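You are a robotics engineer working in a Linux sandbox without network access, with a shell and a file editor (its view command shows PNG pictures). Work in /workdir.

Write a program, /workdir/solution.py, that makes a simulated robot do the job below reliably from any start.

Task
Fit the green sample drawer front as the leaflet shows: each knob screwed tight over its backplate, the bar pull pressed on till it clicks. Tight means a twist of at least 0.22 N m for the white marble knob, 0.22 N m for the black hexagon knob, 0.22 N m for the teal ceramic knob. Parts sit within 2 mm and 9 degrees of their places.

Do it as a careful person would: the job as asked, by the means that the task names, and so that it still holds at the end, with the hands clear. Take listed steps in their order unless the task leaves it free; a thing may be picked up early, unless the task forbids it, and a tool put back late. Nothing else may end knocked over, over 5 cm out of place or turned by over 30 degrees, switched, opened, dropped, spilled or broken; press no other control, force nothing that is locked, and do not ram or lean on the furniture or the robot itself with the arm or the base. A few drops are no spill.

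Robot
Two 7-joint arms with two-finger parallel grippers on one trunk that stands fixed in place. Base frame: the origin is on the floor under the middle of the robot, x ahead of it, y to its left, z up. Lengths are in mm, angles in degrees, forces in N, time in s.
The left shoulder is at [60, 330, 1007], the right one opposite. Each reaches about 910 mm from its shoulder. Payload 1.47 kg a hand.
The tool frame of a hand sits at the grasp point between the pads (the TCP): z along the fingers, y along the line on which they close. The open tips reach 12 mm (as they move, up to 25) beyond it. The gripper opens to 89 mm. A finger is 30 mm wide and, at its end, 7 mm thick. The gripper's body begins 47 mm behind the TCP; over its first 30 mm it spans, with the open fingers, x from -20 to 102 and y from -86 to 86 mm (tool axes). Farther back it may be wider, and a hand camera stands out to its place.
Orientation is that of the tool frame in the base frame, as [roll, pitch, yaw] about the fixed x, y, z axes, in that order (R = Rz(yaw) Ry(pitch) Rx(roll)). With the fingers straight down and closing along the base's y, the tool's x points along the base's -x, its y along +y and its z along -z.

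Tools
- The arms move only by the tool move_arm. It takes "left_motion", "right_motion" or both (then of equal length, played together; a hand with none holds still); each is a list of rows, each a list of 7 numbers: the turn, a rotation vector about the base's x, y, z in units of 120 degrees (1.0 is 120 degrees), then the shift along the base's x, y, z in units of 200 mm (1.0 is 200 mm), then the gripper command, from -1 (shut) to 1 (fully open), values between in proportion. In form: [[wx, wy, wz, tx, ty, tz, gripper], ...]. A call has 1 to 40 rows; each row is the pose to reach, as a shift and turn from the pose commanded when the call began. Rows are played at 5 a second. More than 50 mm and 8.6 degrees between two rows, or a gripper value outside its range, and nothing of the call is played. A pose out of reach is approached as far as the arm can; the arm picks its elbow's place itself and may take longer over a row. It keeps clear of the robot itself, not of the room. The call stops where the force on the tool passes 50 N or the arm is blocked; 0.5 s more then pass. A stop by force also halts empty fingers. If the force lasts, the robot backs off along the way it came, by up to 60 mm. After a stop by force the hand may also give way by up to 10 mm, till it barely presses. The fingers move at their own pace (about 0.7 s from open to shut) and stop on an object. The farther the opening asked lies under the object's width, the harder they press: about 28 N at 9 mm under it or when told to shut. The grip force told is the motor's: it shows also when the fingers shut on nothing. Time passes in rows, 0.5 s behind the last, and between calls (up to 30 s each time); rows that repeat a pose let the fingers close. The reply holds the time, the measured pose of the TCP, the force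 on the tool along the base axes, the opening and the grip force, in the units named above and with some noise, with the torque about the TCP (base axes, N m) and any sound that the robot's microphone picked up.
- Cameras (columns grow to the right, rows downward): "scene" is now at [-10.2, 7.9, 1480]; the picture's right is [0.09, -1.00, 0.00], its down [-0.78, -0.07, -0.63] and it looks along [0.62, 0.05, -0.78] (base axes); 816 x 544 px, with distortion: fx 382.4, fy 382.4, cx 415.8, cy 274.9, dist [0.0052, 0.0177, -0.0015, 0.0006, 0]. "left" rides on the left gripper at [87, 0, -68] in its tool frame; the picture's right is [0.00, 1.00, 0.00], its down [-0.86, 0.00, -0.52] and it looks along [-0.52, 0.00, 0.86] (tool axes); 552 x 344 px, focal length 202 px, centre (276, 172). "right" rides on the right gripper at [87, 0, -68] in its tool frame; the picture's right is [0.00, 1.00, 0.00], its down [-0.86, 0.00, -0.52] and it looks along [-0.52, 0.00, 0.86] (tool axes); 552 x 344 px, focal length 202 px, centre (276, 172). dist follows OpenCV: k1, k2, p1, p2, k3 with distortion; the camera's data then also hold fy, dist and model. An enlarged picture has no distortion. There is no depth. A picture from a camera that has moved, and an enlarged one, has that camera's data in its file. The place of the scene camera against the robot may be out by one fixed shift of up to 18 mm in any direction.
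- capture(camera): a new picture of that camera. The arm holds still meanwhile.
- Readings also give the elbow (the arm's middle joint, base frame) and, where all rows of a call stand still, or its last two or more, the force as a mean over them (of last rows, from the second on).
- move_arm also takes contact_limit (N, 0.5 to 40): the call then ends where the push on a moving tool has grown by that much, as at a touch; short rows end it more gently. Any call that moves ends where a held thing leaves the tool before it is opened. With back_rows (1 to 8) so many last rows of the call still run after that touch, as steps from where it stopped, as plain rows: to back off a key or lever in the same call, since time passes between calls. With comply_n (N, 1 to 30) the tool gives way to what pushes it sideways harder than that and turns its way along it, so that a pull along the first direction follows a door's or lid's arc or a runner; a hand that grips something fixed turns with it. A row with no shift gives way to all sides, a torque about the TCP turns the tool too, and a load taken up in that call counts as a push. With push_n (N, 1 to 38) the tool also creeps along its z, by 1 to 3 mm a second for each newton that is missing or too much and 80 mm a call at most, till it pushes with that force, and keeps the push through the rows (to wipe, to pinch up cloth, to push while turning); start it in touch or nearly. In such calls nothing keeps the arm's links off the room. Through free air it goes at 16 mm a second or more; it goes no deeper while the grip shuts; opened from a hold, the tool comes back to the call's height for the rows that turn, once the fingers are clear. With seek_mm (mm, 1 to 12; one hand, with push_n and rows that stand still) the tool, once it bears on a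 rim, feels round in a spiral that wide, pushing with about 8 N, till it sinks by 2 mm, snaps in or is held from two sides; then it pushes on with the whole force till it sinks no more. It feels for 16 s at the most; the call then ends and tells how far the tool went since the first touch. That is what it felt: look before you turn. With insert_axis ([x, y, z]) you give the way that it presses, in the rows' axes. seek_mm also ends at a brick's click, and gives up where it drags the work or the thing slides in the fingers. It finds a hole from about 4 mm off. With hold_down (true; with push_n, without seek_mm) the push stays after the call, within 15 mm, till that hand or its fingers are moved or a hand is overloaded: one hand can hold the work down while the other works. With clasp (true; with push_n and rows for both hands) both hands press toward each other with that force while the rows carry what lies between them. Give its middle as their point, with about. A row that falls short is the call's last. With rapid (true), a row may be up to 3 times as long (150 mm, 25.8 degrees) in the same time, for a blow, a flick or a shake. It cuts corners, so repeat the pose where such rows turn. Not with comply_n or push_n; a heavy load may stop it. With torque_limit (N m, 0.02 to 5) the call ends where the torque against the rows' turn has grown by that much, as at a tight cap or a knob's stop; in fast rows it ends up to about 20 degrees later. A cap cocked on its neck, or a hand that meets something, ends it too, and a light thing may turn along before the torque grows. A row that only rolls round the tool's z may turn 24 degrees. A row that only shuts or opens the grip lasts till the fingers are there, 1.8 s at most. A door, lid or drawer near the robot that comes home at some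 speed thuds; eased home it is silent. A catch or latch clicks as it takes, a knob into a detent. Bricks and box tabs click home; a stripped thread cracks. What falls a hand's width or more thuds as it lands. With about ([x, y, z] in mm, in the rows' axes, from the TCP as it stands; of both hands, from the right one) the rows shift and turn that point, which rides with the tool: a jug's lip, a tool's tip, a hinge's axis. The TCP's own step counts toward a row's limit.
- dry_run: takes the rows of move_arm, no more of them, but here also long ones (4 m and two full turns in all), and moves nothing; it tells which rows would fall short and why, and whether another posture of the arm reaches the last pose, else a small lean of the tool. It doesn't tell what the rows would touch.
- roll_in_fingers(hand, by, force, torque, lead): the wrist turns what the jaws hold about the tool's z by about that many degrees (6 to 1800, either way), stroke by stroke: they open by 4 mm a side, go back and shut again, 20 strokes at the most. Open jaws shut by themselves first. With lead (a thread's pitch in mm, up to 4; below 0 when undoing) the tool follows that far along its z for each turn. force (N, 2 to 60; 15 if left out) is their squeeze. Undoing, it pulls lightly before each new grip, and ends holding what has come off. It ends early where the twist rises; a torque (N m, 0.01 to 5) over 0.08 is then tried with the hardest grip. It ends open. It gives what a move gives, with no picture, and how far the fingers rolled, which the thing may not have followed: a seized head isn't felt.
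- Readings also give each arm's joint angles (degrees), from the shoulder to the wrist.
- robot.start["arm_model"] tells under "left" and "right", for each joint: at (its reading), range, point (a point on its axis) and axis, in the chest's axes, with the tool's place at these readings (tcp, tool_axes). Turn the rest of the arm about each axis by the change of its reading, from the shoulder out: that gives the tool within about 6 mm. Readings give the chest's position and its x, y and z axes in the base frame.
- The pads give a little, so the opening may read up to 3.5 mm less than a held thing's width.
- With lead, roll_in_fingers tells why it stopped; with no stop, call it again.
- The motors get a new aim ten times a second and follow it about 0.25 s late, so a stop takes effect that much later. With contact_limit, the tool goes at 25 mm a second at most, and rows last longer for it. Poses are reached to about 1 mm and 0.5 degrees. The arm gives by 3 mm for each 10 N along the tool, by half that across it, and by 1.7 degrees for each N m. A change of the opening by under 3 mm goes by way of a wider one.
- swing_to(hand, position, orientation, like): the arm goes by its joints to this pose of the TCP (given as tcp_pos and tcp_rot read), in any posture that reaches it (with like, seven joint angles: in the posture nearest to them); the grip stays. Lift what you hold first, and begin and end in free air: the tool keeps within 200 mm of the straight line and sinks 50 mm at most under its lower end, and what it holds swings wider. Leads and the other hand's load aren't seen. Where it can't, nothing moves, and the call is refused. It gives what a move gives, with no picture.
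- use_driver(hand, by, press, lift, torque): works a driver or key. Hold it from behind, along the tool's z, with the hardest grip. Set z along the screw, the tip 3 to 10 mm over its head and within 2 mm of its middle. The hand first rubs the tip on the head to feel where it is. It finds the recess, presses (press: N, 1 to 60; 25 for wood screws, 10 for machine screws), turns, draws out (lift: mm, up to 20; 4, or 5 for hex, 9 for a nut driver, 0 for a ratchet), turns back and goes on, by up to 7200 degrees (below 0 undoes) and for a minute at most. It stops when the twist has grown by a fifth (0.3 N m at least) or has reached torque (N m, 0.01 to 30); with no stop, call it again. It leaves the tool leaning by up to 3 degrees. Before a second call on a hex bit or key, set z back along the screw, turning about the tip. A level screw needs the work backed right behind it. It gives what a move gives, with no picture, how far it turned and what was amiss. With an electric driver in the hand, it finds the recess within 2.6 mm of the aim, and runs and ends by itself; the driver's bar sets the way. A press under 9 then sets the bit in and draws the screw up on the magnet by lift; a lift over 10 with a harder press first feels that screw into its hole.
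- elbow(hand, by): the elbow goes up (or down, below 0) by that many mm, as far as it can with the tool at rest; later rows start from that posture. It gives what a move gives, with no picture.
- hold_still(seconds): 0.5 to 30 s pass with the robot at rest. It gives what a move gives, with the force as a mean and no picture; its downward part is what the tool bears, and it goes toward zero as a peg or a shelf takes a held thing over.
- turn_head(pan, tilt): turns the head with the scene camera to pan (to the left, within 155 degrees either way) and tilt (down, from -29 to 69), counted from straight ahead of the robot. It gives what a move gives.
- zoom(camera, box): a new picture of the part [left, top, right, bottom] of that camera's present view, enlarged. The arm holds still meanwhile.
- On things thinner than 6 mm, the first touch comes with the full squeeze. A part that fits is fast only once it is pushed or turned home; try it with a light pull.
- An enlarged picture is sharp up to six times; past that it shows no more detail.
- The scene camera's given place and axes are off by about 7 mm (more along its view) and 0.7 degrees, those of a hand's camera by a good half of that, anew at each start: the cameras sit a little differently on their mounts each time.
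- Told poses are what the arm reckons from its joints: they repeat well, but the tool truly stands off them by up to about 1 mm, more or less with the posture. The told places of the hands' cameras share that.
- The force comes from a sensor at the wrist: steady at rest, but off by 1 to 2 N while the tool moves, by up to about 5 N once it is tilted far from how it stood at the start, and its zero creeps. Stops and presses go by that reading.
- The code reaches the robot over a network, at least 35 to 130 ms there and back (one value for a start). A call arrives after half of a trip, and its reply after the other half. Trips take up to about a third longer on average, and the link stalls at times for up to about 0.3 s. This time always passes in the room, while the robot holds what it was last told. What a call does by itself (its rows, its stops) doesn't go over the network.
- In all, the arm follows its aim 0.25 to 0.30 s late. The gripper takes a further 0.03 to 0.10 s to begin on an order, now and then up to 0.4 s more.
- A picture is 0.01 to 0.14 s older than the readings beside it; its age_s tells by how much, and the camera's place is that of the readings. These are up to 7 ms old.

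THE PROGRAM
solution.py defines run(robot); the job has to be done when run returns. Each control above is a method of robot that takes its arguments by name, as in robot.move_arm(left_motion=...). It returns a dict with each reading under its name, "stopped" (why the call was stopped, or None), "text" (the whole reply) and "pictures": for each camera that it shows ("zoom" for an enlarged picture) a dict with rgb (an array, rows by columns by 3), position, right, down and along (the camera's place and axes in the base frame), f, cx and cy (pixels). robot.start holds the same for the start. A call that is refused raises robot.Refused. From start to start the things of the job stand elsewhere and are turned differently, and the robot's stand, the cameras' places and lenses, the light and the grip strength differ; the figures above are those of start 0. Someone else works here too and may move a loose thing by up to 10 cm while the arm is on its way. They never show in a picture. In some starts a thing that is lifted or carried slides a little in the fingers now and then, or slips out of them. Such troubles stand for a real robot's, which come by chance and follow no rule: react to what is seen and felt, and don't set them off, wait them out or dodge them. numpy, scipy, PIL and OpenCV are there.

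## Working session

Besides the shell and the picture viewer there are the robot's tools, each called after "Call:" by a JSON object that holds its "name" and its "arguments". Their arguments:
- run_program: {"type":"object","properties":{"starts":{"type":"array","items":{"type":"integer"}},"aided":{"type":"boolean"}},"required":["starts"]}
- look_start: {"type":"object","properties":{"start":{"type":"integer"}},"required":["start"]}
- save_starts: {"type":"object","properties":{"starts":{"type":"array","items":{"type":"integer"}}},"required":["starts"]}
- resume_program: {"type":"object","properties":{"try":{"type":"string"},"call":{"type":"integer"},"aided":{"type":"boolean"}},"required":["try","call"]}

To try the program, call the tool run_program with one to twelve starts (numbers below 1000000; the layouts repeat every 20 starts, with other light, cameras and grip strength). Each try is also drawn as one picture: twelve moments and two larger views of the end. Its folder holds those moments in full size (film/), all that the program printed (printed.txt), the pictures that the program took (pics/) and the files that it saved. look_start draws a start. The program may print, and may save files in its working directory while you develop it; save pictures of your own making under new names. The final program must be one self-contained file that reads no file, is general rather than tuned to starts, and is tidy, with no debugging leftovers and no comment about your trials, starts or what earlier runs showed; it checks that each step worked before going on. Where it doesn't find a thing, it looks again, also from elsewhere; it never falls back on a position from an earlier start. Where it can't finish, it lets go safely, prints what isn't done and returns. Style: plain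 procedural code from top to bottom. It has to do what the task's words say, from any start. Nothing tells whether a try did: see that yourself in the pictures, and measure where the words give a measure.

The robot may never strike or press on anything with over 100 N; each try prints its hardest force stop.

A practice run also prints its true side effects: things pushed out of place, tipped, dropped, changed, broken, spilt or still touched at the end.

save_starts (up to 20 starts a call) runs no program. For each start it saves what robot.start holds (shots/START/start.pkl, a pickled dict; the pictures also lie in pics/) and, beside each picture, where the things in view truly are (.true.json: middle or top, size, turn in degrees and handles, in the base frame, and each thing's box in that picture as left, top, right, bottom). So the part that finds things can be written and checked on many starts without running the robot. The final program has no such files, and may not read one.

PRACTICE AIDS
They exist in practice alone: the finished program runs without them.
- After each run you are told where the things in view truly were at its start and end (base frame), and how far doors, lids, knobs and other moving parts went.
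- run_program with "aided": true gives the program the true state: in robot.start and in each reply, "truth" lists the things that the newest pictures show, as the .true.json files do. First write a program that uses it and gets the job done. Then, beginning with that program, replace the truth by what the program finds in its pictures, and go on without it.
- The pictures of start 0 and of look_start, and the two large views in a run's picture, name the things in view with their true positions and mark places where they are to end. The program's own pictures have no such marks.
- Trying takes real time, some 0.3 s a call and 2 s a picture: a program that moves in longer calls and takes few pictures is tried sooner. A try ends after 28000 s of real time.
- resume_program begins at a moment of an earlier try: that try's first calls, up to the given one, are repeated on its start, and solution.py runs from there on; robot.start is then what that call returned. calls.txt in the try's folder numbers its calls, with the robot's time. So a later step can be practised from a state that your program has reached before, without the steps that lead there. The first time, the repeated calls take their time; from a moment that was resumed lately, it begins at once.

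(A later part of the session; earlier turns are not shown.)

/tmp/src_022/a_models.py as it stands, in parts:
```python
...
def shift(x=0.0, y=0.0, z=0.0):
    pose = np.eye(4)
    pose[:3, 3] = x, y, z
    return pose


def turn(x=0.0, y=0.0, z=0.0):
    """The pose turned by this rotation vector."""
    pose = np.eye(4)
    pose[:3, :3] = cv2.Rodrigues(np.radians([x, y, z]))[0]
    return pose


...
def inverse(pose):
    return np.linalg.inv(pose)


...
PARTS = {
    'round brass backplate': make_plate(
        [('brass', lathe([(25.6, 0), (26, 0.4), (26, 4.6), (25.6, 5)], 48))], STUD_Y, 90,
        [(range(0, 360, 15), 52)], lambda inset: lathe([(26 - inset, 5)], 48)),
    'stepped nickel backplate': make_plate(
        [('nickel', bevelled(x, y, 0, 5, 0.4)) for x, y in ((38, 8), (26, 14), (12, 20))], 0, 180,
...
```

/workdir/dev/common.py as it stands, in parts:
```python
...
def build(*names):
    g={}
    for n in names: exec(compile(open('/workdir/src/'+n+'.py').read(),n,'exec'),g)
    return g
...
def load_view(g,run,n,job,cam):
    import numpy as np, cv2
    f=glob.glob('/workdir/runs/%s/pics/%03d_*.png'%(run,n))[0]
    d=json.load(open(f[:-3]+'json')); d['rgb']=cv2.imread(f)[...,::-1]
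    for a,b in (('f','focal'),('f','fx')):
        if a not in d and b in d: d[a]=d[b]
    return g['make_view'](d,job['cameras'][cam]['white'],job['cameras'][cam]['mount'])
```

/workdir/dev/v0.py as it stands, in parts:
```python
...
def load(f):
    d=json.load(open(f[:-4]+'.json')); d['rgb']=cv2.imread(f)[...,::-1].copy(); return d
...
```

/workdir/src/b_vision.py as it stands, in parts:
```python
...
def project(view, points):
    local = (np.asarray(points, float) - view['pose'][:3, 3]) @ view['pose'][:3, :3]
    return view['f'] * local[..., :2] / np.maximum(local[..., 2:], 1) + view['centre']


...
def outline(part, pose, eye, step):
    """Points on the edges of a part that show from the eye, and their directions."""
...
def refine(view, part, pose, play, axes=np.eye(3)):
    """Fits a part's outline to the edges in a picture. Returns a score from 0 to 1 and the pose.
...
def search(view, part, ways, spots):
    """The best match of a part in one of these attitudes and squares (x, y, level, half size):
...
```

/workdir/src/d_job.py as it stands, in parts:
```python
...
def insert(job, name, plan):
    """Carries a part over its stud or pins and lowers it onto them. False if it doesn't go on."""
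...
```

```bash
cd /workdir && cat dev/trace.py && cat dev/ed.py && cat dev/mk.sh && ls dev runs | head -120
```

```text
# ======== development tracing (not part of the final program)
import time as _time, pickle as _pickle, os as _os
np.set_printoptions(precision=1, suppress=True, linewidth=200)
_T = {}
_OFF = {'round brass backplate': 90, 'stepped nickel backplate': 90, 'copper octagon backplate': 90, 'black hexagon knob': 30, 'bar pull': 90}
_D = open('detail.txt', 'w')
def _say(s, quiet=False):
    if not quiet: print(s, flush=True)
    _D.write(s + '\n'); _D.flush()
def _true(name, pose):
    t = _T.get('brass bar pull' if name == 'bar pull' else name)
    if t is None or pose is None: return ''
    p = PARTS[name]
    return 'err %s tilt %.1f/%s yaw %.1f' % (middle(p, pose) - [*t['centre'][:2], sum(t['foot_top_z']) / 2], tilt_of(pose), t['tilt'], wrap(yaw_of(pose) - t['yaw'] - _OFF.get(name, 0), p['period']) if p['period'] else 0)
def _wrap(fn, show):
    f = globals()[fn]
    def g(*a, **k):
        t0 = _time.process_time(); r = f(*a, **k)
        s = show(r, *a, **k)
        if s is not None: _say('[%4.0f %4.1f] %s %s' % (_J['job']['readings']['time'], _time.process_time() - t0, fn, s))
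        return r
    globals()[fn] = g
_J = {}
_call = call
def call(job, control, **a):
    _J['job'] = job
    try: r = _call(job, control, **a)
    except job['robot'].Refused as e: _say('   REFUSED %s %s' % (control, e)); raise
    if r.get('truth') and control in ('zoom', 'capture'):
        for t in r['truth']: _T[t['name']] = t
    h = a.get('hand') or ('left' if 'left_motion' in a else 'right' if 'right_motion' in a else None)
    if h: _say('      . %.1f %s %s E%s J%s %s pos %s rot %s F %s open %s %s %s' % (r['time'], control[:4], h[0], np.array(r[h + '_elbow']).round().astype(int), np.array(r[h + '_joint angles']).round().astype(int), {k: len(v) if 'motion' in k else v for k, v in a.items() if k != 'hand'}, r[h + '_tcp_pos'], r[h + '_tcp_rot'], r[h + '_force'], r[h + '_opening'], (r['stopped'] or '')[:130], (r.get('heard') or '') + (' SHORT ' + str(r[h + '_joint angles']) if 'short' in r['text'] else '')), True)
    if control == 'roll_in_fingers': _say('   roll %s %s %s %s' % (r.get('fingers rolled'), r['stopped'], r[h + '_tcp_pos'], r.get('heard')))
    elif r.get('heard') or (r['stopped'] and 'contact_limit' not in a) or 'push_n' in a: _say('   ! %s %s %s %s' % (control, (r['stopped'] or '')[:130], r.get('heard'), {k: v for k, v in a.items() if 'motion' not in k}))
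    return r
_SC = []
_refine = refine
def refine(*a, **k):
    r = _refine(*a, **k); _SC.append(round(float(r[0]), 2)); return r
def _sc():
    s = max(_SC, default=0); _SC.clear(); return s
def _pl(p):
    if p is None: return 'NONE'
    return '%s goal=%s lean %d w %s cost %.1f place %s yaw %.0f tilt %.0f' % (p['hand'], p['goal'], p['lean'], p['width'], p['cost'], p['place'][:3, 3], yaw_of(p['place']), tilt_of(p['place']))
_wrap('calibrate_hand', lambda r, j, h: '%s %s yaw %.2f mount %s' % (h, j['front'][h][:3, 3], yaw_of(j['front'][h]), j['cameras'][h]['mount'][:3, 3]))
_wrap('survey', lambda r, j: str(_sc()) + ' lf %s rack %s ' % (None if j['leaflet'] is None else '%s %.0f' % (j['leaflet'][:2, 3].round(), yaw_of(j['leaflet'])), j['rack'] is not None) + ' | '.join('%s %s t%.0f' % (n[:3], p[:3, 3].round().astype(int), tilt_of(p)) for n, p in j['poses'].items() if n not in j['fitted']))
_wrap('sweep', lambda r, j, name: '%s %s' % (name, j['poses'].get(name, np.zeros((4, 4)))[:3, 3]))
_wrap('look_at', lambda r, j, h, n: '%s %s %.2f %s %s' % (n[:6], r, _sc(), j['poses'][n][:3, 3], _true(n, j['poses'][n])))
_wrap('make_plan', lambda r, j, n: _pl(r))
_wrap('drag_clear', lambda r, j, n: '')
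_wrap('take', lambda r, j, n, p: None if r else 'False')
def _board():
    return next((t for n, t in _T.items() if 'drawer front' in n), None)
_fit_border = fit_border
def fit_border(views, a, play, *rest):
    r = _fit_border(views, a, play, *rest)
    if play[0] == 0.4:
        t = _board(); b = r[0] if r else a
        _say('   follow %s %.2f%s err %s' % ((b - a)[:3, 3], yaw_of(b) - yaw_of(a), ' NOFIT' * (r is None), t and '%s %.2f' % (b[:2, 3] - t['centre'][:2], wrap(yaw_of(b) - t['yaw'], 90))))
    return r
def _held(j, h):
    n, H = j['held'][h]; return '%s %s' % (H[:3, 3], _true(n, hand_pose(j, h) @ H))
_wrap('look_in_hand', lambda r, j, h: '%s %.2f %s' % (r, _sc(), _held(j, h)))
_wrap('hand_over', lambda r, j, n, p: str(r))
_wrap('set_down', lambda r, j, h: h)
_wrap('swing_home', lambda r, j, h: h if j['table'] else None)
_wrap('close_on', lambda r, j, n, h, p: '%s %s w %s open %s miss %s' % (r, h['hand'], h['width'], j['readings'][h['hand'] + '_opening'], (hand_pose(j, h['hand']) - p @ h['tool'])[:3, 3]))
_wrap('put_down', lambda r, j, n, h, p: '%s %s' % (r, j['poses'][n][:3, 3]))
_wrap('insert', lambda r, j, n, p: '%s foot %.1f open %s' % (r, foot_height(j, p['hand']), j['readings'][p['hand'] + '_opening']))
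_wrap('in_seat', lambda r, j, h, n, slack=1: '%s %s %.2f off %s tilt %.1f yaw %.1f; %s' % (n[:6], r, _sc(), *offsets(PARTS[n], j['poses'][n], seat_of(j, h, n)), _true(n, j['poses'][n])))
_wrap('press_home', lambda r, j, n, p: str(r))
_wrap('travel', lambda r, j, h, t: None if r else 'FAILED %s at %s for %s open %s' % (h, hand_pose(j, h)[:3, 3], t[:3, 3], j['readings'][h + '_opening']))
_wrap('can_follow', lambda r, j, h, s: None if r else _say('refused %s %s yaw %.0f tilt %.0f -> %s yaw %.0f tilt %.0f' % (h, s[1][:3, 3], yaw_of(s[1]), tilt_of(s[1]), s[-1][:3, 3], yaw_of(s[-1]), tilt_of(s[-1])), True))
_advance = advance
def advance(job, name):
    slim = {k: v for k, v in job.items() if k not in ('robot', 'readings', 'cameras')}
    slim['cameras'] = {c: dict(v, image=np.zeros(v['image'].shape[:2] + (0,)), covered=None) for c, v in job['cameras'].items()}
    _pickle.dump(slim, open('job_%07.1f.pkl' % job['readings']['time'], 'wb'))
    return _advance(job, name)
def _restore(robot):
    """the job as it was saved at the moment from which a try is resumed"""
    import glob
    f = max(f for f in glob.glob('/workdir/runs/%s/job_*.pkl' % _RESUME) if float(f[-11:-4]) <= robot.start['time'] + 0.3)
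    job = dict(_pickle.load(open(f, 'rb')), robot=robot, readings=dict(robot.start)); _J['job'] = job
    job['readings'].update(robot.start)
    if 'postures' not in job:
        job['postures'] = {}
        for h in SIDES: swing_home(job, h)
    return job
_run = run
def run(robot):
    _run(robot); print(' ' * 2500 + '\nEND', _J['job']['fitted'].__len__(), _J['job']['readings']['time'])
A,B,C,D=['/workdir/src/%s.py'%n for n in ('a_models','b_vision','c_robot','d_job')]
def sub(f,a,b,n=1):
    s=open(f).read(); assert s.count(a)==n,(f,a,s.count(a)); open(f,'w').write(s.replace(a,b))
def func(f,name,new):
    """replace a top-level function (new may be empty or hold several)"""
    import re
    s=open(f).read(); m=re.search(r'^def %s\(.*?(?=^\S(?<!\))|\Z)'%name,s.replace('\ndef %s('%name,'\ndef %s('%name),re.S|re.M)
    i=s.index('\ndef %s('%name)+1
    m=re.search(r'\n\n\n(?=\S)',s[i:]); j=i+m.end() if m else len(s)
    new=new.strip('\n'); open(f,'w').write(s[:i]+(new+('\n\n\n' if m else '\n') if new else '')+s[j:])
#!/bin/bash
# mk.sh [extra dev files]: assembles solution.py
cd /workdir; cat src/a_models.py src/b_vision.py src/c_robot.py src/d_job.py "$@" > solution.py; python3 -c "import ast;ast.parse(open('solution.py').read())"; wc -l solution.py
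dev:
cal1.py
common.py
dump.py
e1.py
e2.py
e3.py
e4.py
e5.py
ed.py
fitdims.py
kin.py
lib0.py
looks.py
m1.py
mk.sh
mont.py
post.py
t1.py
t10.py
t11.py
t12.py
t13.py
t14.py
t15.py
t16.py
t17.py
t18.py
t19.py
t2.py
t20.py
t3.py
t4.py
t5.py
t6.py
t7.py
t8.py
t9.py
trace.py
v0.py
x1.py
x2.py
x3.py
x4.py
xlib.py

runs:
002_start1
003_start1
004_start1
005_start1
006_start1
007_start11
007_start13
007_start16
007_start17
007_start19
007_start3
007_start6
007_start8
008_start1
009_start1
010_start1
011_start0
011_start3
012_start1
012_start11
012_start12
012_start14
012_start16
012_start17
012_start18
012_start2
012_start4
012_start5
012_start7
012_start9
013_start16
014_start4
015_start10
015_start11
015_start13
015_start15
015_start17
015_start19
015_start2
015_start4
015_start6
015_start8
016_start4
017_start4
018_start4
019_start8
020_start19
021_start19
022_start20
022_start21
022_start22
022_start23
022_start24
022_start25
022_start26
022_start27
022_start28
022_start29
022_start30
022_start31
```

```bash
cd /workdir && for s in 20 21 22 23 24 25 26 27 28 29 30 31; do echo "== $s"; awk '/Fitted: teal/{f=1} f' runs/022_start$s/detail.txt | cut -c1-220 | grep -v "^ *move\|^ *call" | head -24; done | head -230
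```

```text
== 20
== 21
== 22
== 23
== 24
== 25
== 26
== 27
== 28
== 29
== 30
== 31
```

```bash
cd /workdir && for s in 20 21 22 23 24 25 26 27 28 29 30 31; do echo "== $s"; awk '/Fitted: teal/{f=1} f' runs/022_start$s/printed.txt | cut -c1-200 | grep -v "follow\|^ *$" | head -16; done | head -230
```

```text
== 20
Fitted: teal ceramic knob
[ 916  1.0] look_at bar pu right 0.91 [ 568.6 -240.8  739.3] err [-0.2  1.2 -0.7] tilt 0.5/0 yaw 0.3
[ 916  0.2] make_plan right goal=seat lean 0 w 14 cost 1.7 place [567.6 101.  810.2] yaw 90 tilt 0
[ 926  0.0] close_on True right w 14 open 13.9 miss [-0.3 -0.2 -0.1]
[ 933  0.0] look_in_hand None 0.80 [  0.9  -0.3 -45.3] err [0.7 1.7 0. ] tilt 1.5/1 yaw -0.0
   ! move_arm  snap {'contact_limit': 6}
   ! move_arm  None {'push_n': 5}
[ 939  0.1] insert True foot 0.2 open 13.9
   ! move_arm  None {'push_n': 15}
[ 949  0.0] press_home True
[ 950  0.3] in_seat bar pu True 0.93 off [-0.4  0.5  0.9] tilt 0.8 yaw 0.2; err [0.1 1.3 0.9] tilt 0.8/0 yaw 0.3
Fitted: bar pull
END 7 956.7
== 21
Fitted: teal ceramic knob
[1273  0.9] look_at bar pu right 0.91 [ 497.4 -273.6  739.1] err [ 1.5 -1.6 -0.9] tilt 0.4/0 yaw -0.1
[1273  0.2] make_plan right goal=seat lean 0 w 14 cost 2.9 place [569.1  -1.3 810. ] yaw 90 tilt 0
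[1284  0.0] close_on True right w 14 open 13.9 miss [-0.4 -0.3  0.7]
[1291  0.0] look_in_hand None 0.79 [ -1.3   0.4 -46.1] err [ 0.1 -1.  -0.1] tilt 1.2/1 yaw -0.3
   ! move_arm stopped in row 11 (right hand): the force on the tool changed by as much as was asked; the commanded pose now lies on the row's li snap {'contact_limit': 6}
   ! move_arm  None {'push_n': 5}
[1298  0.2] insert True foot 0.2 open 13.9
   ! move_arm  None {'push_n': 15}
[1307  0.0] press_home True
[1309  0.3] in_seat bar pu True 0.95 off [-0.6  0.3  0.9] tilt 0.8 yaw -0.3; err [ 1.5 -0.5  0.7] tilt 0.8/0 yaw -0.3
Fitted: bar pull
END 7 1314.9
== 22
Fitted: teal ceramic knob
[ 963  1.1] look_at bar pu right 0.90 [ 578.4 -286.8  738.8] err [-0.5  1.2 -1.2] tilt 0.6/0 yaw -0.1
[ 963  0.2] make_plan right goal=seat lean 0 w 14 cost 3.2 place [617.1  51.8 809.5] yaw 90 tilt 0
[ 975  0.0] close_on True right w 14 open 14.0 miss [ 0.2 -0.1 -0. ]
[ 981  0.0] look_in_hand None 0.78 [ -0.3  -0.1 -45.2] err [-0.1  1.5 -0.9] tilt 0.2/0 yaw 0.1
   ! move_arm  None {'push_n': 5}
[ 988  0.1] insert True foot 0.9 open 14.0
   ! move_arm  snap {'push_n': 15}
[ 997  0.0] press_home True
[ 999  0.3] in_seat bar pu True 0.94 off [-0.   0.2  1.2] tilt 1.0 yaw -0.2; err [-0.1  1.8  0.5] tilt 1.0/0 yaw -0.4
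Fitted: bar pull
END 7 1005.1
== 23
Fitted: teal ceramic knob
[1161  1.1] look_at bar pu right 0.89 [ 466.4 -138.2  739.1] err [-0.5 -1.  -0.9] tilt 0.7/0 yaw -0.3
[1166  0.2] make_plan left goal=seat lean 0 w 14 cost 1.4 place [567.8 148.8 809.3] yaw -90 tilt 0
[1173  1.0] look_at bar pu left 0.90 [ 465.8 -138.2  739. ] err [-1.1 -1.  -1. ] tilt 0.8/0 yaw -0.3
[1173  0.2] make_plan left goal=seat lean 0 w 14 cost 1.4 place [567.8 148.8 809.3] yaw -90 tilt 0
[1183  0.0] close_on True left w 14 open 14.0 miss [ 0.1 -0.5  0.1]
[1189  0.0] look_in_hand None 0.80 [  0.7   0.1 -45.3] err [-0.4 -2.6 -0.2] tilt 1.1/1 yaw -0.4
   ! move_arm  None {'push_n': 5}
[1195  0.0] look_in_hand None 0.81 [  0.9   0.1 -44.6] err [-0.6 -2.  -0.5] tilt 0.6/0 yaw -0.0
   ! move_arm  None {'push_n': 5}
   ! move_arm stopped in row 5 (left hand): it sank and bears again, or is held from two sides; the commanded pose is now the measured one snap {'push_n': 8, 'seek_mm': 4}
[1204  0.3] insert True foot 1.2 open 14.0
   ! move_arm  None {'push_n': 15}
[1213  0.0] press_home True
[1215  0.3] in_seat bar pu False 0.91 off [-0.7 -2.3  3.6] tilt 0.7 yaw 0.2; err [-0.9 -3.3  2.7] tilt 0.7/0 yaw 0.1
[1219  0.3] in_seat bar pu True 0.77 off [-0.1 -1.3  1. ] tilt 0.4 yaw 0.5; err [-0.2 -2.4  0.1] tilt 0.4/0 yaw 0.3
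== 24
Fitted: teal ceramic knob
[1011  1.9] look_at bar pu right 0.90 [ 482.8 -100.3  738.8] err [-0.1  0.7 -1.2] tilt 0.3/0 yaw -0.4
[1018  0.2] make_plan left goal=seat lean 0 w 14 cost 1.2 place [567.6 100.2 810.2] yaw -90 tilt 0
[1023  2.0] look_at bar pu left 0.90 [ 482.7 -100.3  739.4] err [-0.3  0.7 -0.6] tilt 0.2/0 yaw -0.4
[1023  0.2] make_plan left goal=seat lean 0 w 14 cost 1.2 place [567.6 100.2 810.2] yaw -90 tilt 0
[1035  0.0] close_on True left w 14 open 14.1 miss [ 0.1 -0.2  0.2]
[1040  0.0] look_in_hand None 0.82 [  0.4   0.1 -45.5] err [-0.   0.3  0. ] tilt 1.0/0 yaw 0.5
   ! move_arm  snap {'push_n': 5}
[1047  0.1] insert True foot 0.2 open 14.1
   ! move_arm  None {'push_n': 15}
[1056  0.0] press_home True
[1058  0.3] in_seat bar pu True 0.92 off [-0.4 -0.6  1.1] tilt 1.1 yaw 0.1; err [ 0.3 -0.1  1.1] tilt 1.1/0 yaw 0.0
Fitted: bar pull
[1069  0.0] swing_home left
END 7 1068.8
== 25
Fitted: teal ceramic knob
[ 863  0.9] look_at bar pu right 0.91 [ 404.8 -200.2  739.6] err [-1.1 -0.2 -0.4] tilt 0.5/0 yaw -0.2
[ 869  0.2] make_plan left goal=seat lean 0 w 14 cost 0.9 place [514.7  48.6 809.7] yaw -90 tilt 0
[ 874  0.9] look_at bar pu left 0.91 [ 404.3 -200.3  738.7] err [-1.6 -0.2 -1.3] tilt 0.5/0 yaw 0.0
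[ 874  0.2] make_plan left goal=seat lean 0 w 14 cost 0.9 place [514.7  48.6 809.7] yaw -90 tilt 0
[ 884  0.0] close_on True left w 14 open 14.0 miss [ 0.8  0.1 -0.4]
[ 890  0.0] look_in_hand None 0.83 [ -0.3   0.5 -44.2] err [-0.3 -0.2  0.3] tilt 1.9/1 yaw 0.3
   ! move_arm stopped in row 11 (left hand): the force on the tool changed by as much as was asked; the commanded pose now lies on the row's lin snap {'contact_limit': 6}
   ! move_arm  None {'push_n': 5}
[ 896  0.1] insert True foot 0.7 open 14.0
   ! move_arm  None {'push_n': 15}
[ 905  0.0] press_home True
[ 907  0.3] in_seat bar pu True 0.93 off [ 0.1 -0.3  1.4] tilt 1.5 yaw -0.2; err [-1.2 -0.2  0.9] tilt 1.5/0 yaw -0.1
Fitted: bar pull
END 7 913.0
== 26
Fitted: teal ceramic knob
[ 914  0.9] look_at bar pu right 0.92 [ 443.6 -231.8  739.1] err [-0.2  1.2 -0.9] tilt 0.4/0 yaw 0.1
[ 914  0.2] make_plan right goal=seat lean 0 w 14 cost 1.4 place [567.1   1.9 809.6] yaw 90 tilt 0
[ 924  0.0] close_on True right w 14 open 14.1 miss [ 0.   0.2 -0.5]
[ 930  0.1] look_in_hand None 0.76 [  0.2  -0.  -45.6] err [ 0.1  1.5 -0.7] tilt 0.3/1 yaw -0.1
   ! move_arm  snap {'push_n': 5}
[ 936  0.2] insert True foot -0.2 open 14.1
   ! move_arm  None {'push_n': 15}
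[ 945  0.0] press_home True
[ 946  0.3] in_seat bar pu True 0.95 off [ 0.2 -0.2  0.5] tilt 0.5 yaw -0.0; err [ 0.2  1.7 -0.2] tilt 0.5/0 yaw -0.2
Fitted: bar pull
END 7 952.3
== 27
Fitted: teal ceramic knob
[ 996  1.0] look_at bar pu right 0.90 [ 518.3 -205.5  739.4] err [-0.7  1.5 -0.6] tilt 0.3/0 yaw -0.2
[ 996  0.2] make_plan right goal=seat lean 0 w 14 cost 1.8 place [565.8  52.3 810.3] yaw 90 tilt 0
[1006  0.0] close_on True right w 14 open 13.9 miss [0.1 0.3 0.2]
[1012  0.1] look_in_hand None 0.74 [ -1.8  -0.1 -52.4] err [-0.5 -0.9 -6.4] tilt 3.2/1 yaw 0.1
   ! move_arm  None {'push_n': 5}
[1020  0.1] look_in_hand None 0.80 [ -5.6  -0.2 -51.2] err [-0.5 -4.5 -5.7] tilt 2.1/1 yaw -0.2
   ! move_arm  None {'push_n': 5}
   ! move_arm stopped in row 5 (right hand): it sank and bears again, or is held from two sides; the commanded pose is now the measured one snap {'push_n': 8, 'seek_mm': 4}
[1031  0.4] insert True foot -6.9 open 13.9
   ! move_arm  None {'push_n': 15}
[1040  0.0] press_home True
[1042  0.3] in_seat bar pu True 0.96 off [-0.1 -0.1 -0.1] tilt 0.2 yaw -0.1; err [-0.3  1.1  0. ] tilt 0.2/0 yaw -0.0
Fitted: bar pull
END 7 1048.2
== 28
Fitted: teal ceramic knob
[ 893  1.0] look_at bar pu right 0.88 [ 493.4 -147.6  739. ] err [-0.5  0.5 -1. ] tilt 0.6/0 yaw 0.3
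[ 899  0.2] make_plan left goal=seat lean 0 w 14 cost 1.4 place [567.1 100.  810.3] yaw -90 tilt 0
[ 907  0.9] look_at bar pu left 0.89 [ 494.6 -147.   739.1] err [ 0.5  0.8 -0.9] tilt 0.6/0 yaw 0.5
[ 907  0.2] make_plan left goal=seat lean 0 w 14 cost 1.4 place [567.1 100.  810.3] yaw -90 tilt 0
[ 916  0.0] close_on True left w 14 open 14.0 miss [0.3 0.4 0.2]
[ 922  0.0] look_in_hand None 0.86 [  1.2   0.3 -45.3] err [ 1.1 -0.9 -0.1] tilt 1.5/1 yaw 0.4
   ! move_arm stopped in row 11 (left hand): the force on the tool changed by as much as was asked; the commanded pose now lies on the row's lin snap {'contact_limit': 6}
   ! move_arm  None {'push_n': 5}
[ 928  0.1] insert True foot -0.2 open 14.0
   ! move_arm  None {'push_n': 15}
[ 937  0.0] press_home True
[ 938  0.2] in_seat bar pu True 0.92 off [-0.3 -0.6  2.8] tilt 1.7 yaw 0.2; err [ 0.3 -0.5  2.9] tilt 1.7/0 yaw 0.4
Fitted: bar pull
END 7 944.5
== 29
Fitted: teal ceramic knob
[1434  0.8] look_at bar pu right 0.90 [ 567.8 -213.1  739. ] err [ 0.9  0.  -1. ] tilt 0.4/0 yaw 0.2
[1434  0.2] make_plan right goal=seat lean 0 w 14 cost 3.2 place [567.  101.6 809.8] yaw 90 tilt 0
[1444  0.0] close_on True right w 14 open 14.0 miss [-0.4  0.1 -0.8]
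[1452  0.0] look_in_hand None 0.77 [  1.2   0.  -44.1] err [-0.   0.6  0.8] tilt 0.6/0 yaw -0.2
   ! move_arm stopped in row 11 (right hand): the force on the tool changed by as much as was asked; the commanded pose now lies on the row's li snap {'contact_limit': 6}
   ! move_arm  None {'push_n': 5}
[1458  0.1] insert True foot 0.9 open 14.0
   ! move_arm  None {'push_n': 15}
[1467  0.0] press_home True
[1469  0.2] in_seat bar pu True 0.94 off [0.1 0.2 1.4] tilt 0.8 yaw -0.0; err [0.1 0.6 1. ] tilt 0.8/0 yaw -0.1
Fitted: bar pull
END 7 1475.0
== 30
Fitted: teal ceramic knob
[2039  0.9] look_at bar pu right 0.91 [ 466.9 -236.5  739.4] err [-0.1 -0.5 -0.6] tilt 0.0/0 yaw -0.5
[2039  0.2] make_plan right goal=seat lean 0 w 14 cost 1.3 place [569.3  98.5 810.1] yaw 90 tilt 0
[2049  0.0] close_on True right w 14 open 14.0 miss [-0.2 -1.1  0.5]
[2056  0.0] look_in_hand None 0.78 [  0.3   0.3 -46.9] err [ 0.2 -1.1 -0.4] tilt 1.4/1 yaw 0.0
   ! move_arm  None {'push_n': 5}
[2061  0.2] insert True foot 0.3 open 14.0
   ! move_arm  snap {'push_n': 15}
[2071  0.0] press_home True
[2072  0.2] in_seat bar pu True 0.96 off [-0.8 -0.6 -0.3] tilt 0.1 yaw 0.1; err [ 0.5 -1.2 -0.4] tilt 0.1/0 yaw -0.0
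Fitted: bar pull
END 7 2078.1
== 31
Fitted: teal ceramic knob
[1382  1.0] look_at bar pu right 0.91 [ 508.1 -278.9  739.3] err [ 0.1 -0.8 -0.7] tilt 0.4/0 yaw 0.5
[1382  0.2] make_plan right goal=seat lean 0 w 14 cost 2.2 place [616.5  -0.6 809.8] yaw 90 tilt 0
[1393  0.0] close_on True right w 14 open 13.9 miss [-0.1  0.5 -0.2]
[1400  0.0] look_in_hand None 0.77 [  0.1  -0.  -45.5] err [ 0.2 -0.1 -0.2] tilt 0.3/1 yaw -0.2
   ! move_arm  None {'push_n': 5}
[1406  0.2] insert True foot 1.0 open 13.9
   ! move_arm  snap {'push_n': 15}
[1415  0.0] press_home True
[1416  0.2] in_seat bar pu True 0.95 off [0.1 0.4 0.8] tilt 0.5 yaw -0.1; err [-0.5  0.7  0.4] tilt 0.5/0 yaw -0.1
Fitted: bar pull
END 7 1422.1
```

```bash
cd /workdir && cat dev/common.py dev/looks.py dev/t20.py dev/x3.py dev/xlib.py; ls runs/022_start27 runs/022_start27/pics | tail -30; cat runs/022_start27/pics/$(ls runs/022_start27/pics | grep zoom.json | tail -1)
```

```text
import pickle,sys,time,glob,json
def build(*names):
    g={}
    for n in names: exec(compile(open('/workdir/src/'+n+'.py').read(),n,'exec'),g)
    return g
def logs(starts=(3,6,8,11,13,16,17,19)):
    for s in starts: yield s,pickle.load(open(f'/workdir/runs/007_start{s}/log.pkl','rb'))
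def true_pose(g,name,t):
    """upright parts only"""
    off={'round brass backplate':90,'stepped nickel backplate':90,'copper octagon backplate':90,'black hexagon knob':30,'bar pull':90}.get(name,0)
    return g['shift'](t['centre'][0],t['centre'][1],t['foot_top_z'][0])@g['turn'](z=t['yaw']+off)
def tname(n): return 'brass bar pull' if n=='bar pull' else n
def load_view(g,run,n,job,cam):
    import numpy as np, cv2
    f=glob.glob('/workdir/runs/%s/pics/%03d_*.png'%(run,n))[0]
    d=json.load(open(f[:-3]+'json')); d['rgb']=cv2.imread(f)[...,::-1]
    for a,b in (('f','focal'),('f','fx')):
        if a not in d and b in d: d[a]=d[b]
    return g['make_view'](d,job['cameras'][cam]['white'],job['cameras'][cam]['mount'])
"""recorded look_at views: yields (run, time, name, cam, job, view, line)"""
import re,glob,json,pickle,numpy as np
from common import *
def looks(g,pattern):
    for d in sorted(glob.glob('/workdir/runs/'+pattern)):
        run=d.split('/')[-1]
        fs=sorted(glob.glob(d+'/job_*.pkl')); 
        if not fs: continue
        js={j:np.array(json.load(open(j))['position']) for j in glob.glob(d+'/pics/*_zoom.json')}
        if not js: continue
        last=None
        for l in open(d+'/detail.txt'):
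            if l.startswith('      .'): last=l
            if ' look_at ' in l and last:
                t=float(l[1:5]); f=[f for f in fs if float(f[-11:-4])<=t]
                if not f: continue
                job=pickle.load(open(f[-1],'rb'))
                name=next(n for n in g['PARTS'] if n.startswith(l.split('look_at ')[1][:6].strip()))
                cam='left' if re.search(r'^\s+\. \S+ \S+ l ',last) else 'right'
                pos=eval(re.search(r'pos (\[.*?\])',last).group(1)); rot=eval(re.search(r'rot (\[.*?\])',last).group(1))
                P=g['hand_pose'](dict(readings={cam+'_tcp_pos':pos,cam+'_tcp_rot':rot}),cam); eye=(P@job['cameras'][cam]['pose'])[:3,3]
                j=min(js,key=lambda j:np.linalg.norm(js[j]-eye))
                if np.linalg.norm(js[j]-eye)>1.5 or name not in job['poses']: continue
                num=int(j.split('/')[-1].split('_')[0])
                yield run,t,name,cam,job,load_view(g,run,num,job,cam),l.strip(),num
import sys; sys.path.insert(0,'/workdir/dev')
from looks import *
g=build('a_models','b_vision','c_robot','d_job'); globals().update(g)
np.set_printoptions(precision=1,suppress=True,linewidth=200)
T=[]
def draw(v,n,p,text):
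    im=(v['image'].clip(0,1.6)/1.6*255).astype('uint8')[...,::-1].copy()
    if p is not None:
        pts,_=outline(PARTS[n],p,v['pose'][:3,3],2.5)
        for q in project(v,pts): cv2.circle(im,tuple(int(a) for a in q),1,(0,0,255),-1)
    cv2.putText(im,text,(4,16),0,0.5,(255,0,255),1); T.append(im)
lo,hi=float(sys.argv[2]),float(sys.argv[3])
for run,t,name,cam,job,v,l,num in looks(g,sys.argv[1]):
    if lo<=t<=hi:
        s,p=measure(job,v,name); print(run,t,num,'%.2f'%s,None if p is None else '%s %.1f'%(middle(PARTS[name],p),tilt_of(p)),'|',l[20:],flush=True); draw(v,name,p,'%d %.2f'%(t,s))
T+=[T[0]*0]*(-len(T)%3)
cv2.imwrite('/tmp/t20.png',np.vstack([np.hstack(T[i:i+3]) for i in range(0,len(T),3)]))

_RESUME = '015_start19'
def run(robot):
    job = _restore(robot); job['setbacks'] = []
    for name, x, y in (('stepped nickel backplate', 420, 80), ('copper octagon backplate', 430, -120), ('white marble knob', 420, -60), ('bar pull', 430, -200)):
        _say('=== flip ' + name); _flip(job, name, x, y)
        _say('=== erect ' + name); _erect(job, name)
    free_hands(job)
    print(' ' * 2500)

def _flip(job, name, x, y):
    """puts a part upside down on the table"""
    global suits, second_holds, put_aside
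    keep = suits, second_holds, put_aside
    suits = lambda hold, goal: goal == 'hand' and hold['lean'] == 0 and 'fit' in hold['uses'] and hold['tool'][2, 3] > PARTS[name]['grips'][0]['frame'][2, 3] + tip_length(hold['width']) - 0.6 * hold['depth']
    def second_holds(name, hold):
        first = cKDTree(apply(hold['tool'], hold['shape']))
        seconds = [make_hold(g, other_hand(hold['hand']), 180, s) for g in PARTS[name]['grips'] for s in (1, 0.55) if 'pass' in g['uses']]
        return [s for s in seconds if (first.query(apply(s['tool'], s['shape']))[0] > 6).all()]
    def put_aside(job, name, hold):
        pose = resting(PARTS[name], turn(z=20) @ inverse(hold['tool']), x, y, job['table'])
        return put_down(job, name, hold, pose @ hold['tool'])
    advance(job, name)
    suits, second_holds, put_aside = keep
def _erect(job, name, n=4):
    known = False
    for k in range(n):
        if not known: locate(job, name)
        known = advance(job, name)
        if known and tilt_of(job['poses'][name]) < 10: break
358_zoom.json
358_zoom.png
366_zoom.json
366_zoom.png
376_zoom.json
376_zoom.png
377_right.json
377_right.png
378_zoom.json
378_zoom.png
385_right.json
385_right.png
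397_right.json
397_right.png
398_zoom.json
398_zoom.png
401_zoom.json
401_zoom.png
411_right.json
411_right.png
412_zoom.json
412_zoom.png
418_right.json
418_right.png
419_zoom.json
419_zoom.png
430_right.json
430_right.png
431_zoom.json
431_zoom.png
{"position": [566.7, 127.1, 940.8], "right": [1.0, -0.0048, -0.0083], "down": [-0.001, -0.9132, 0.4073], "along": [-0.0095, -0.4073, -0.9132], "f": 377.0, "cx": 277.5, "cy": 165.8, "age_s": 0.02}
```

```bash
cd /workdir && cat > dev/inhand.py <<'EOF'
"""recorded look_in_hand views: yields (run, t, name, hand, job, view, tool, true middle, line)"""
import re,glob,json,pickle,numpy as np
from common import *
def inhands(g,pattern):
    for d in sorted(glob.glob('/workdir/runs/'+pattern)):
        run=d.split('/')[-1]
        fs=sorted(glob.glob(d+'/job_*.pkl'))
        js={int(j.split('/')[-1].split('_')[0]):np.array(json.load(open(j))['position']) for j in glob.glob(d+'/pics/*_zoom.json')}
        if not js or not fs: continue
        last={};used=0;name=None;hand=None
        for l in open(d+'/detail.txt'):
            m=re.search(r'^\s+\. \S+ \S+ ([lr]) ',l)
            if m: last[m.group(1)]=l
            if ' look_at ' in l: name=next(n for n in g['PARTS'] if n.startswith(l.split('look_at ')[1][:6].strip()))
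            if ' close_on True' in l: hand=l.split('close_on True ')[1].split()[0]; k=0
            if ' look_in_hand ' in l:
                t=float(l[1:5]); job=pickle.load(open([f for f in fs if float(f[-11:-4])<=t][-1],'rb'))
                pos=eval(re.search(r'pos (\[.*?\])',last[hand[0]]).group(1)); rot=eval(re.search(r'rot (\[.*?\])',last[hand[0]]).group(1))
                P=g['hand_pose'](dict(readings={hand+'_tcp_pos':pos,hand+'_tcp_rot':rot}),hand); eye=(P@job['cameras'][hand]['pose'])[:3,3]
                c=[n for n in sorted(js) if n>used and np.linalg.norm(js[n]-eye)<1.2]
                if not c: continue
                if 'knob' in name and len(c)>1 and c[1]==c[0]+1: c=c[1:]
                used=c[0]; k+=1
                v=[np.array(a.split(),float) for a in re.findall(r'\[([-\d. ]+)\]',l[12:])]
                yield run,t,name,hand,job,load_view(g,run,c[0],job,hand),P,v,k,l.strip()
EOF
cat > dev/t21.py <<'EOF'
import sys; sys.path.insert(0,'/workdir/dev')
from inhand import *
g=build('a_models','b_vision','c_robot','d_job'); globals().update(g)
np.set_printoptions(precision=1,suppress=True,linewidth=200)
T=[]
def draw(v,n,p,text):
    im=(v['image'].clip(0,1.6)/1.6*255).astype('uint8')[...,::-1].copy()
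    if p is not None:
        pts,_=outline(PARTS[n],p,v['pose'][:3,3],2.5)
        for q in project(v,pts): cv2.circle(im,tuple(int(a) for a in q),1,(0,0,255),-1)
    cv2.putText(im,text,(4,16),0,0.5,(255,0,255),1); T.append(im)
for run,t,name,hand,job,v,P,(H,err),k,l in inhands(g,sys.argv[1]):
    if name!='bar pull': continue
    part=PARTS[name]; held=shift(0,0,-45.7)@turn(z=90)
    out=[]
    for x,z in ((0,0),(0,-4),(-5,0),(5,0),(0,-8)):
        s,p=refine(v,part,P@shift(x,0,z)@held,(3,.4,2,1.5,4,1.5),P[:3,:3]); out.append('%.2f %s'%(s,(inverse(P)@p)[[0,2],3]))
        if (x,z)==(0,0): draw(v,name,p,'%s %d %.2f'%(run,t,s))
    print(run,t,H,err,' | '.join(out))
T+=[T[0]*0]*(-len(T)%3)
cv2.imwrite('/tmp/t21.png',np.vstack([np.hstack(T[i:i+3]) for i in range(0,len(T),3)]))
EOF
python3 dev/t21.py '022_*'
```

```text
022_start21 1291.0 [ -1.3   0.4 -46.1] [ 0.1 -1.  -0.1] 0.79 [ -1.3 -46.1] | 0.75 [ -0.4 -47.3] | 0.73 [ -5.2 -45.9] | 0.67 [  2.7 -45. ] | 0.72 [  1.  -49.5]
022_start23 1189.0 [  0.7   0.1 -45.3] [-0.4 -2.6 -0.2] 0.81 [  0.7 -45.3] | 0.80 [  0.7 -45.5] | 0.74 [ -3.9 -44.7] | 0.69 [  4.6 -44.3] | 0.70 [  1.9 -48.1]
022_start23 1195.0 [  0.9   0.1 -44.6] [-0.6 -2.  -0.5] 0.81 [  0.9 -44.7] | 0.80 [  0.8 -44.8] | 0.77 [ -4.  -43.9] | 0.72 [  5.2 -43.6] | 0.69 [  1.6 -46.7]
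022_start26 930.0 [  0.2  -0.  -45.6] [ 0.1  1.5 -0.7] 0.76 [  0.2 -45.7] | 0.76 [  0.1 -45.8] | 0.76 [ -3.2 -46.3] | 0.76 [  0.3 -45.6] | 0.75 [  1.5 -47.8]
022_start27 1012.0 [ -1.8  -0.1 -52.4] [-0.5 -0.9 -6.4] 0.74 [ -0.5 -46. ] | 0.77 [ -2.5 -50.8] | 0.70 [ -4.5 -46.3] | 0.68 [  3.3 -45.3] | 0.74 [ -1.8 -52.3]
022_start29 1452.0 [  1.2   0.  -44.1] [-0.   0.6  0.8] 0.77 [  1.  -43.9] | 0.75 [  1.8 -45.2] | 0.75 [ -2.  -44.3] | 0.66 [  5.5 -44.6] | 0.74 [  2.1 -46. ]
022_start30 2056.0 [  0.3   0.3 -46.9] [ 0.2 -1.1 -0.4] 0.78 [  0.3 -46.9] | 0.77 [  0.2 -47.1] | 0.69 [ -4.1 -46.3] | 0.78 [  0.3 -46.9] | 0.72 [  2.6 -50.8]
```

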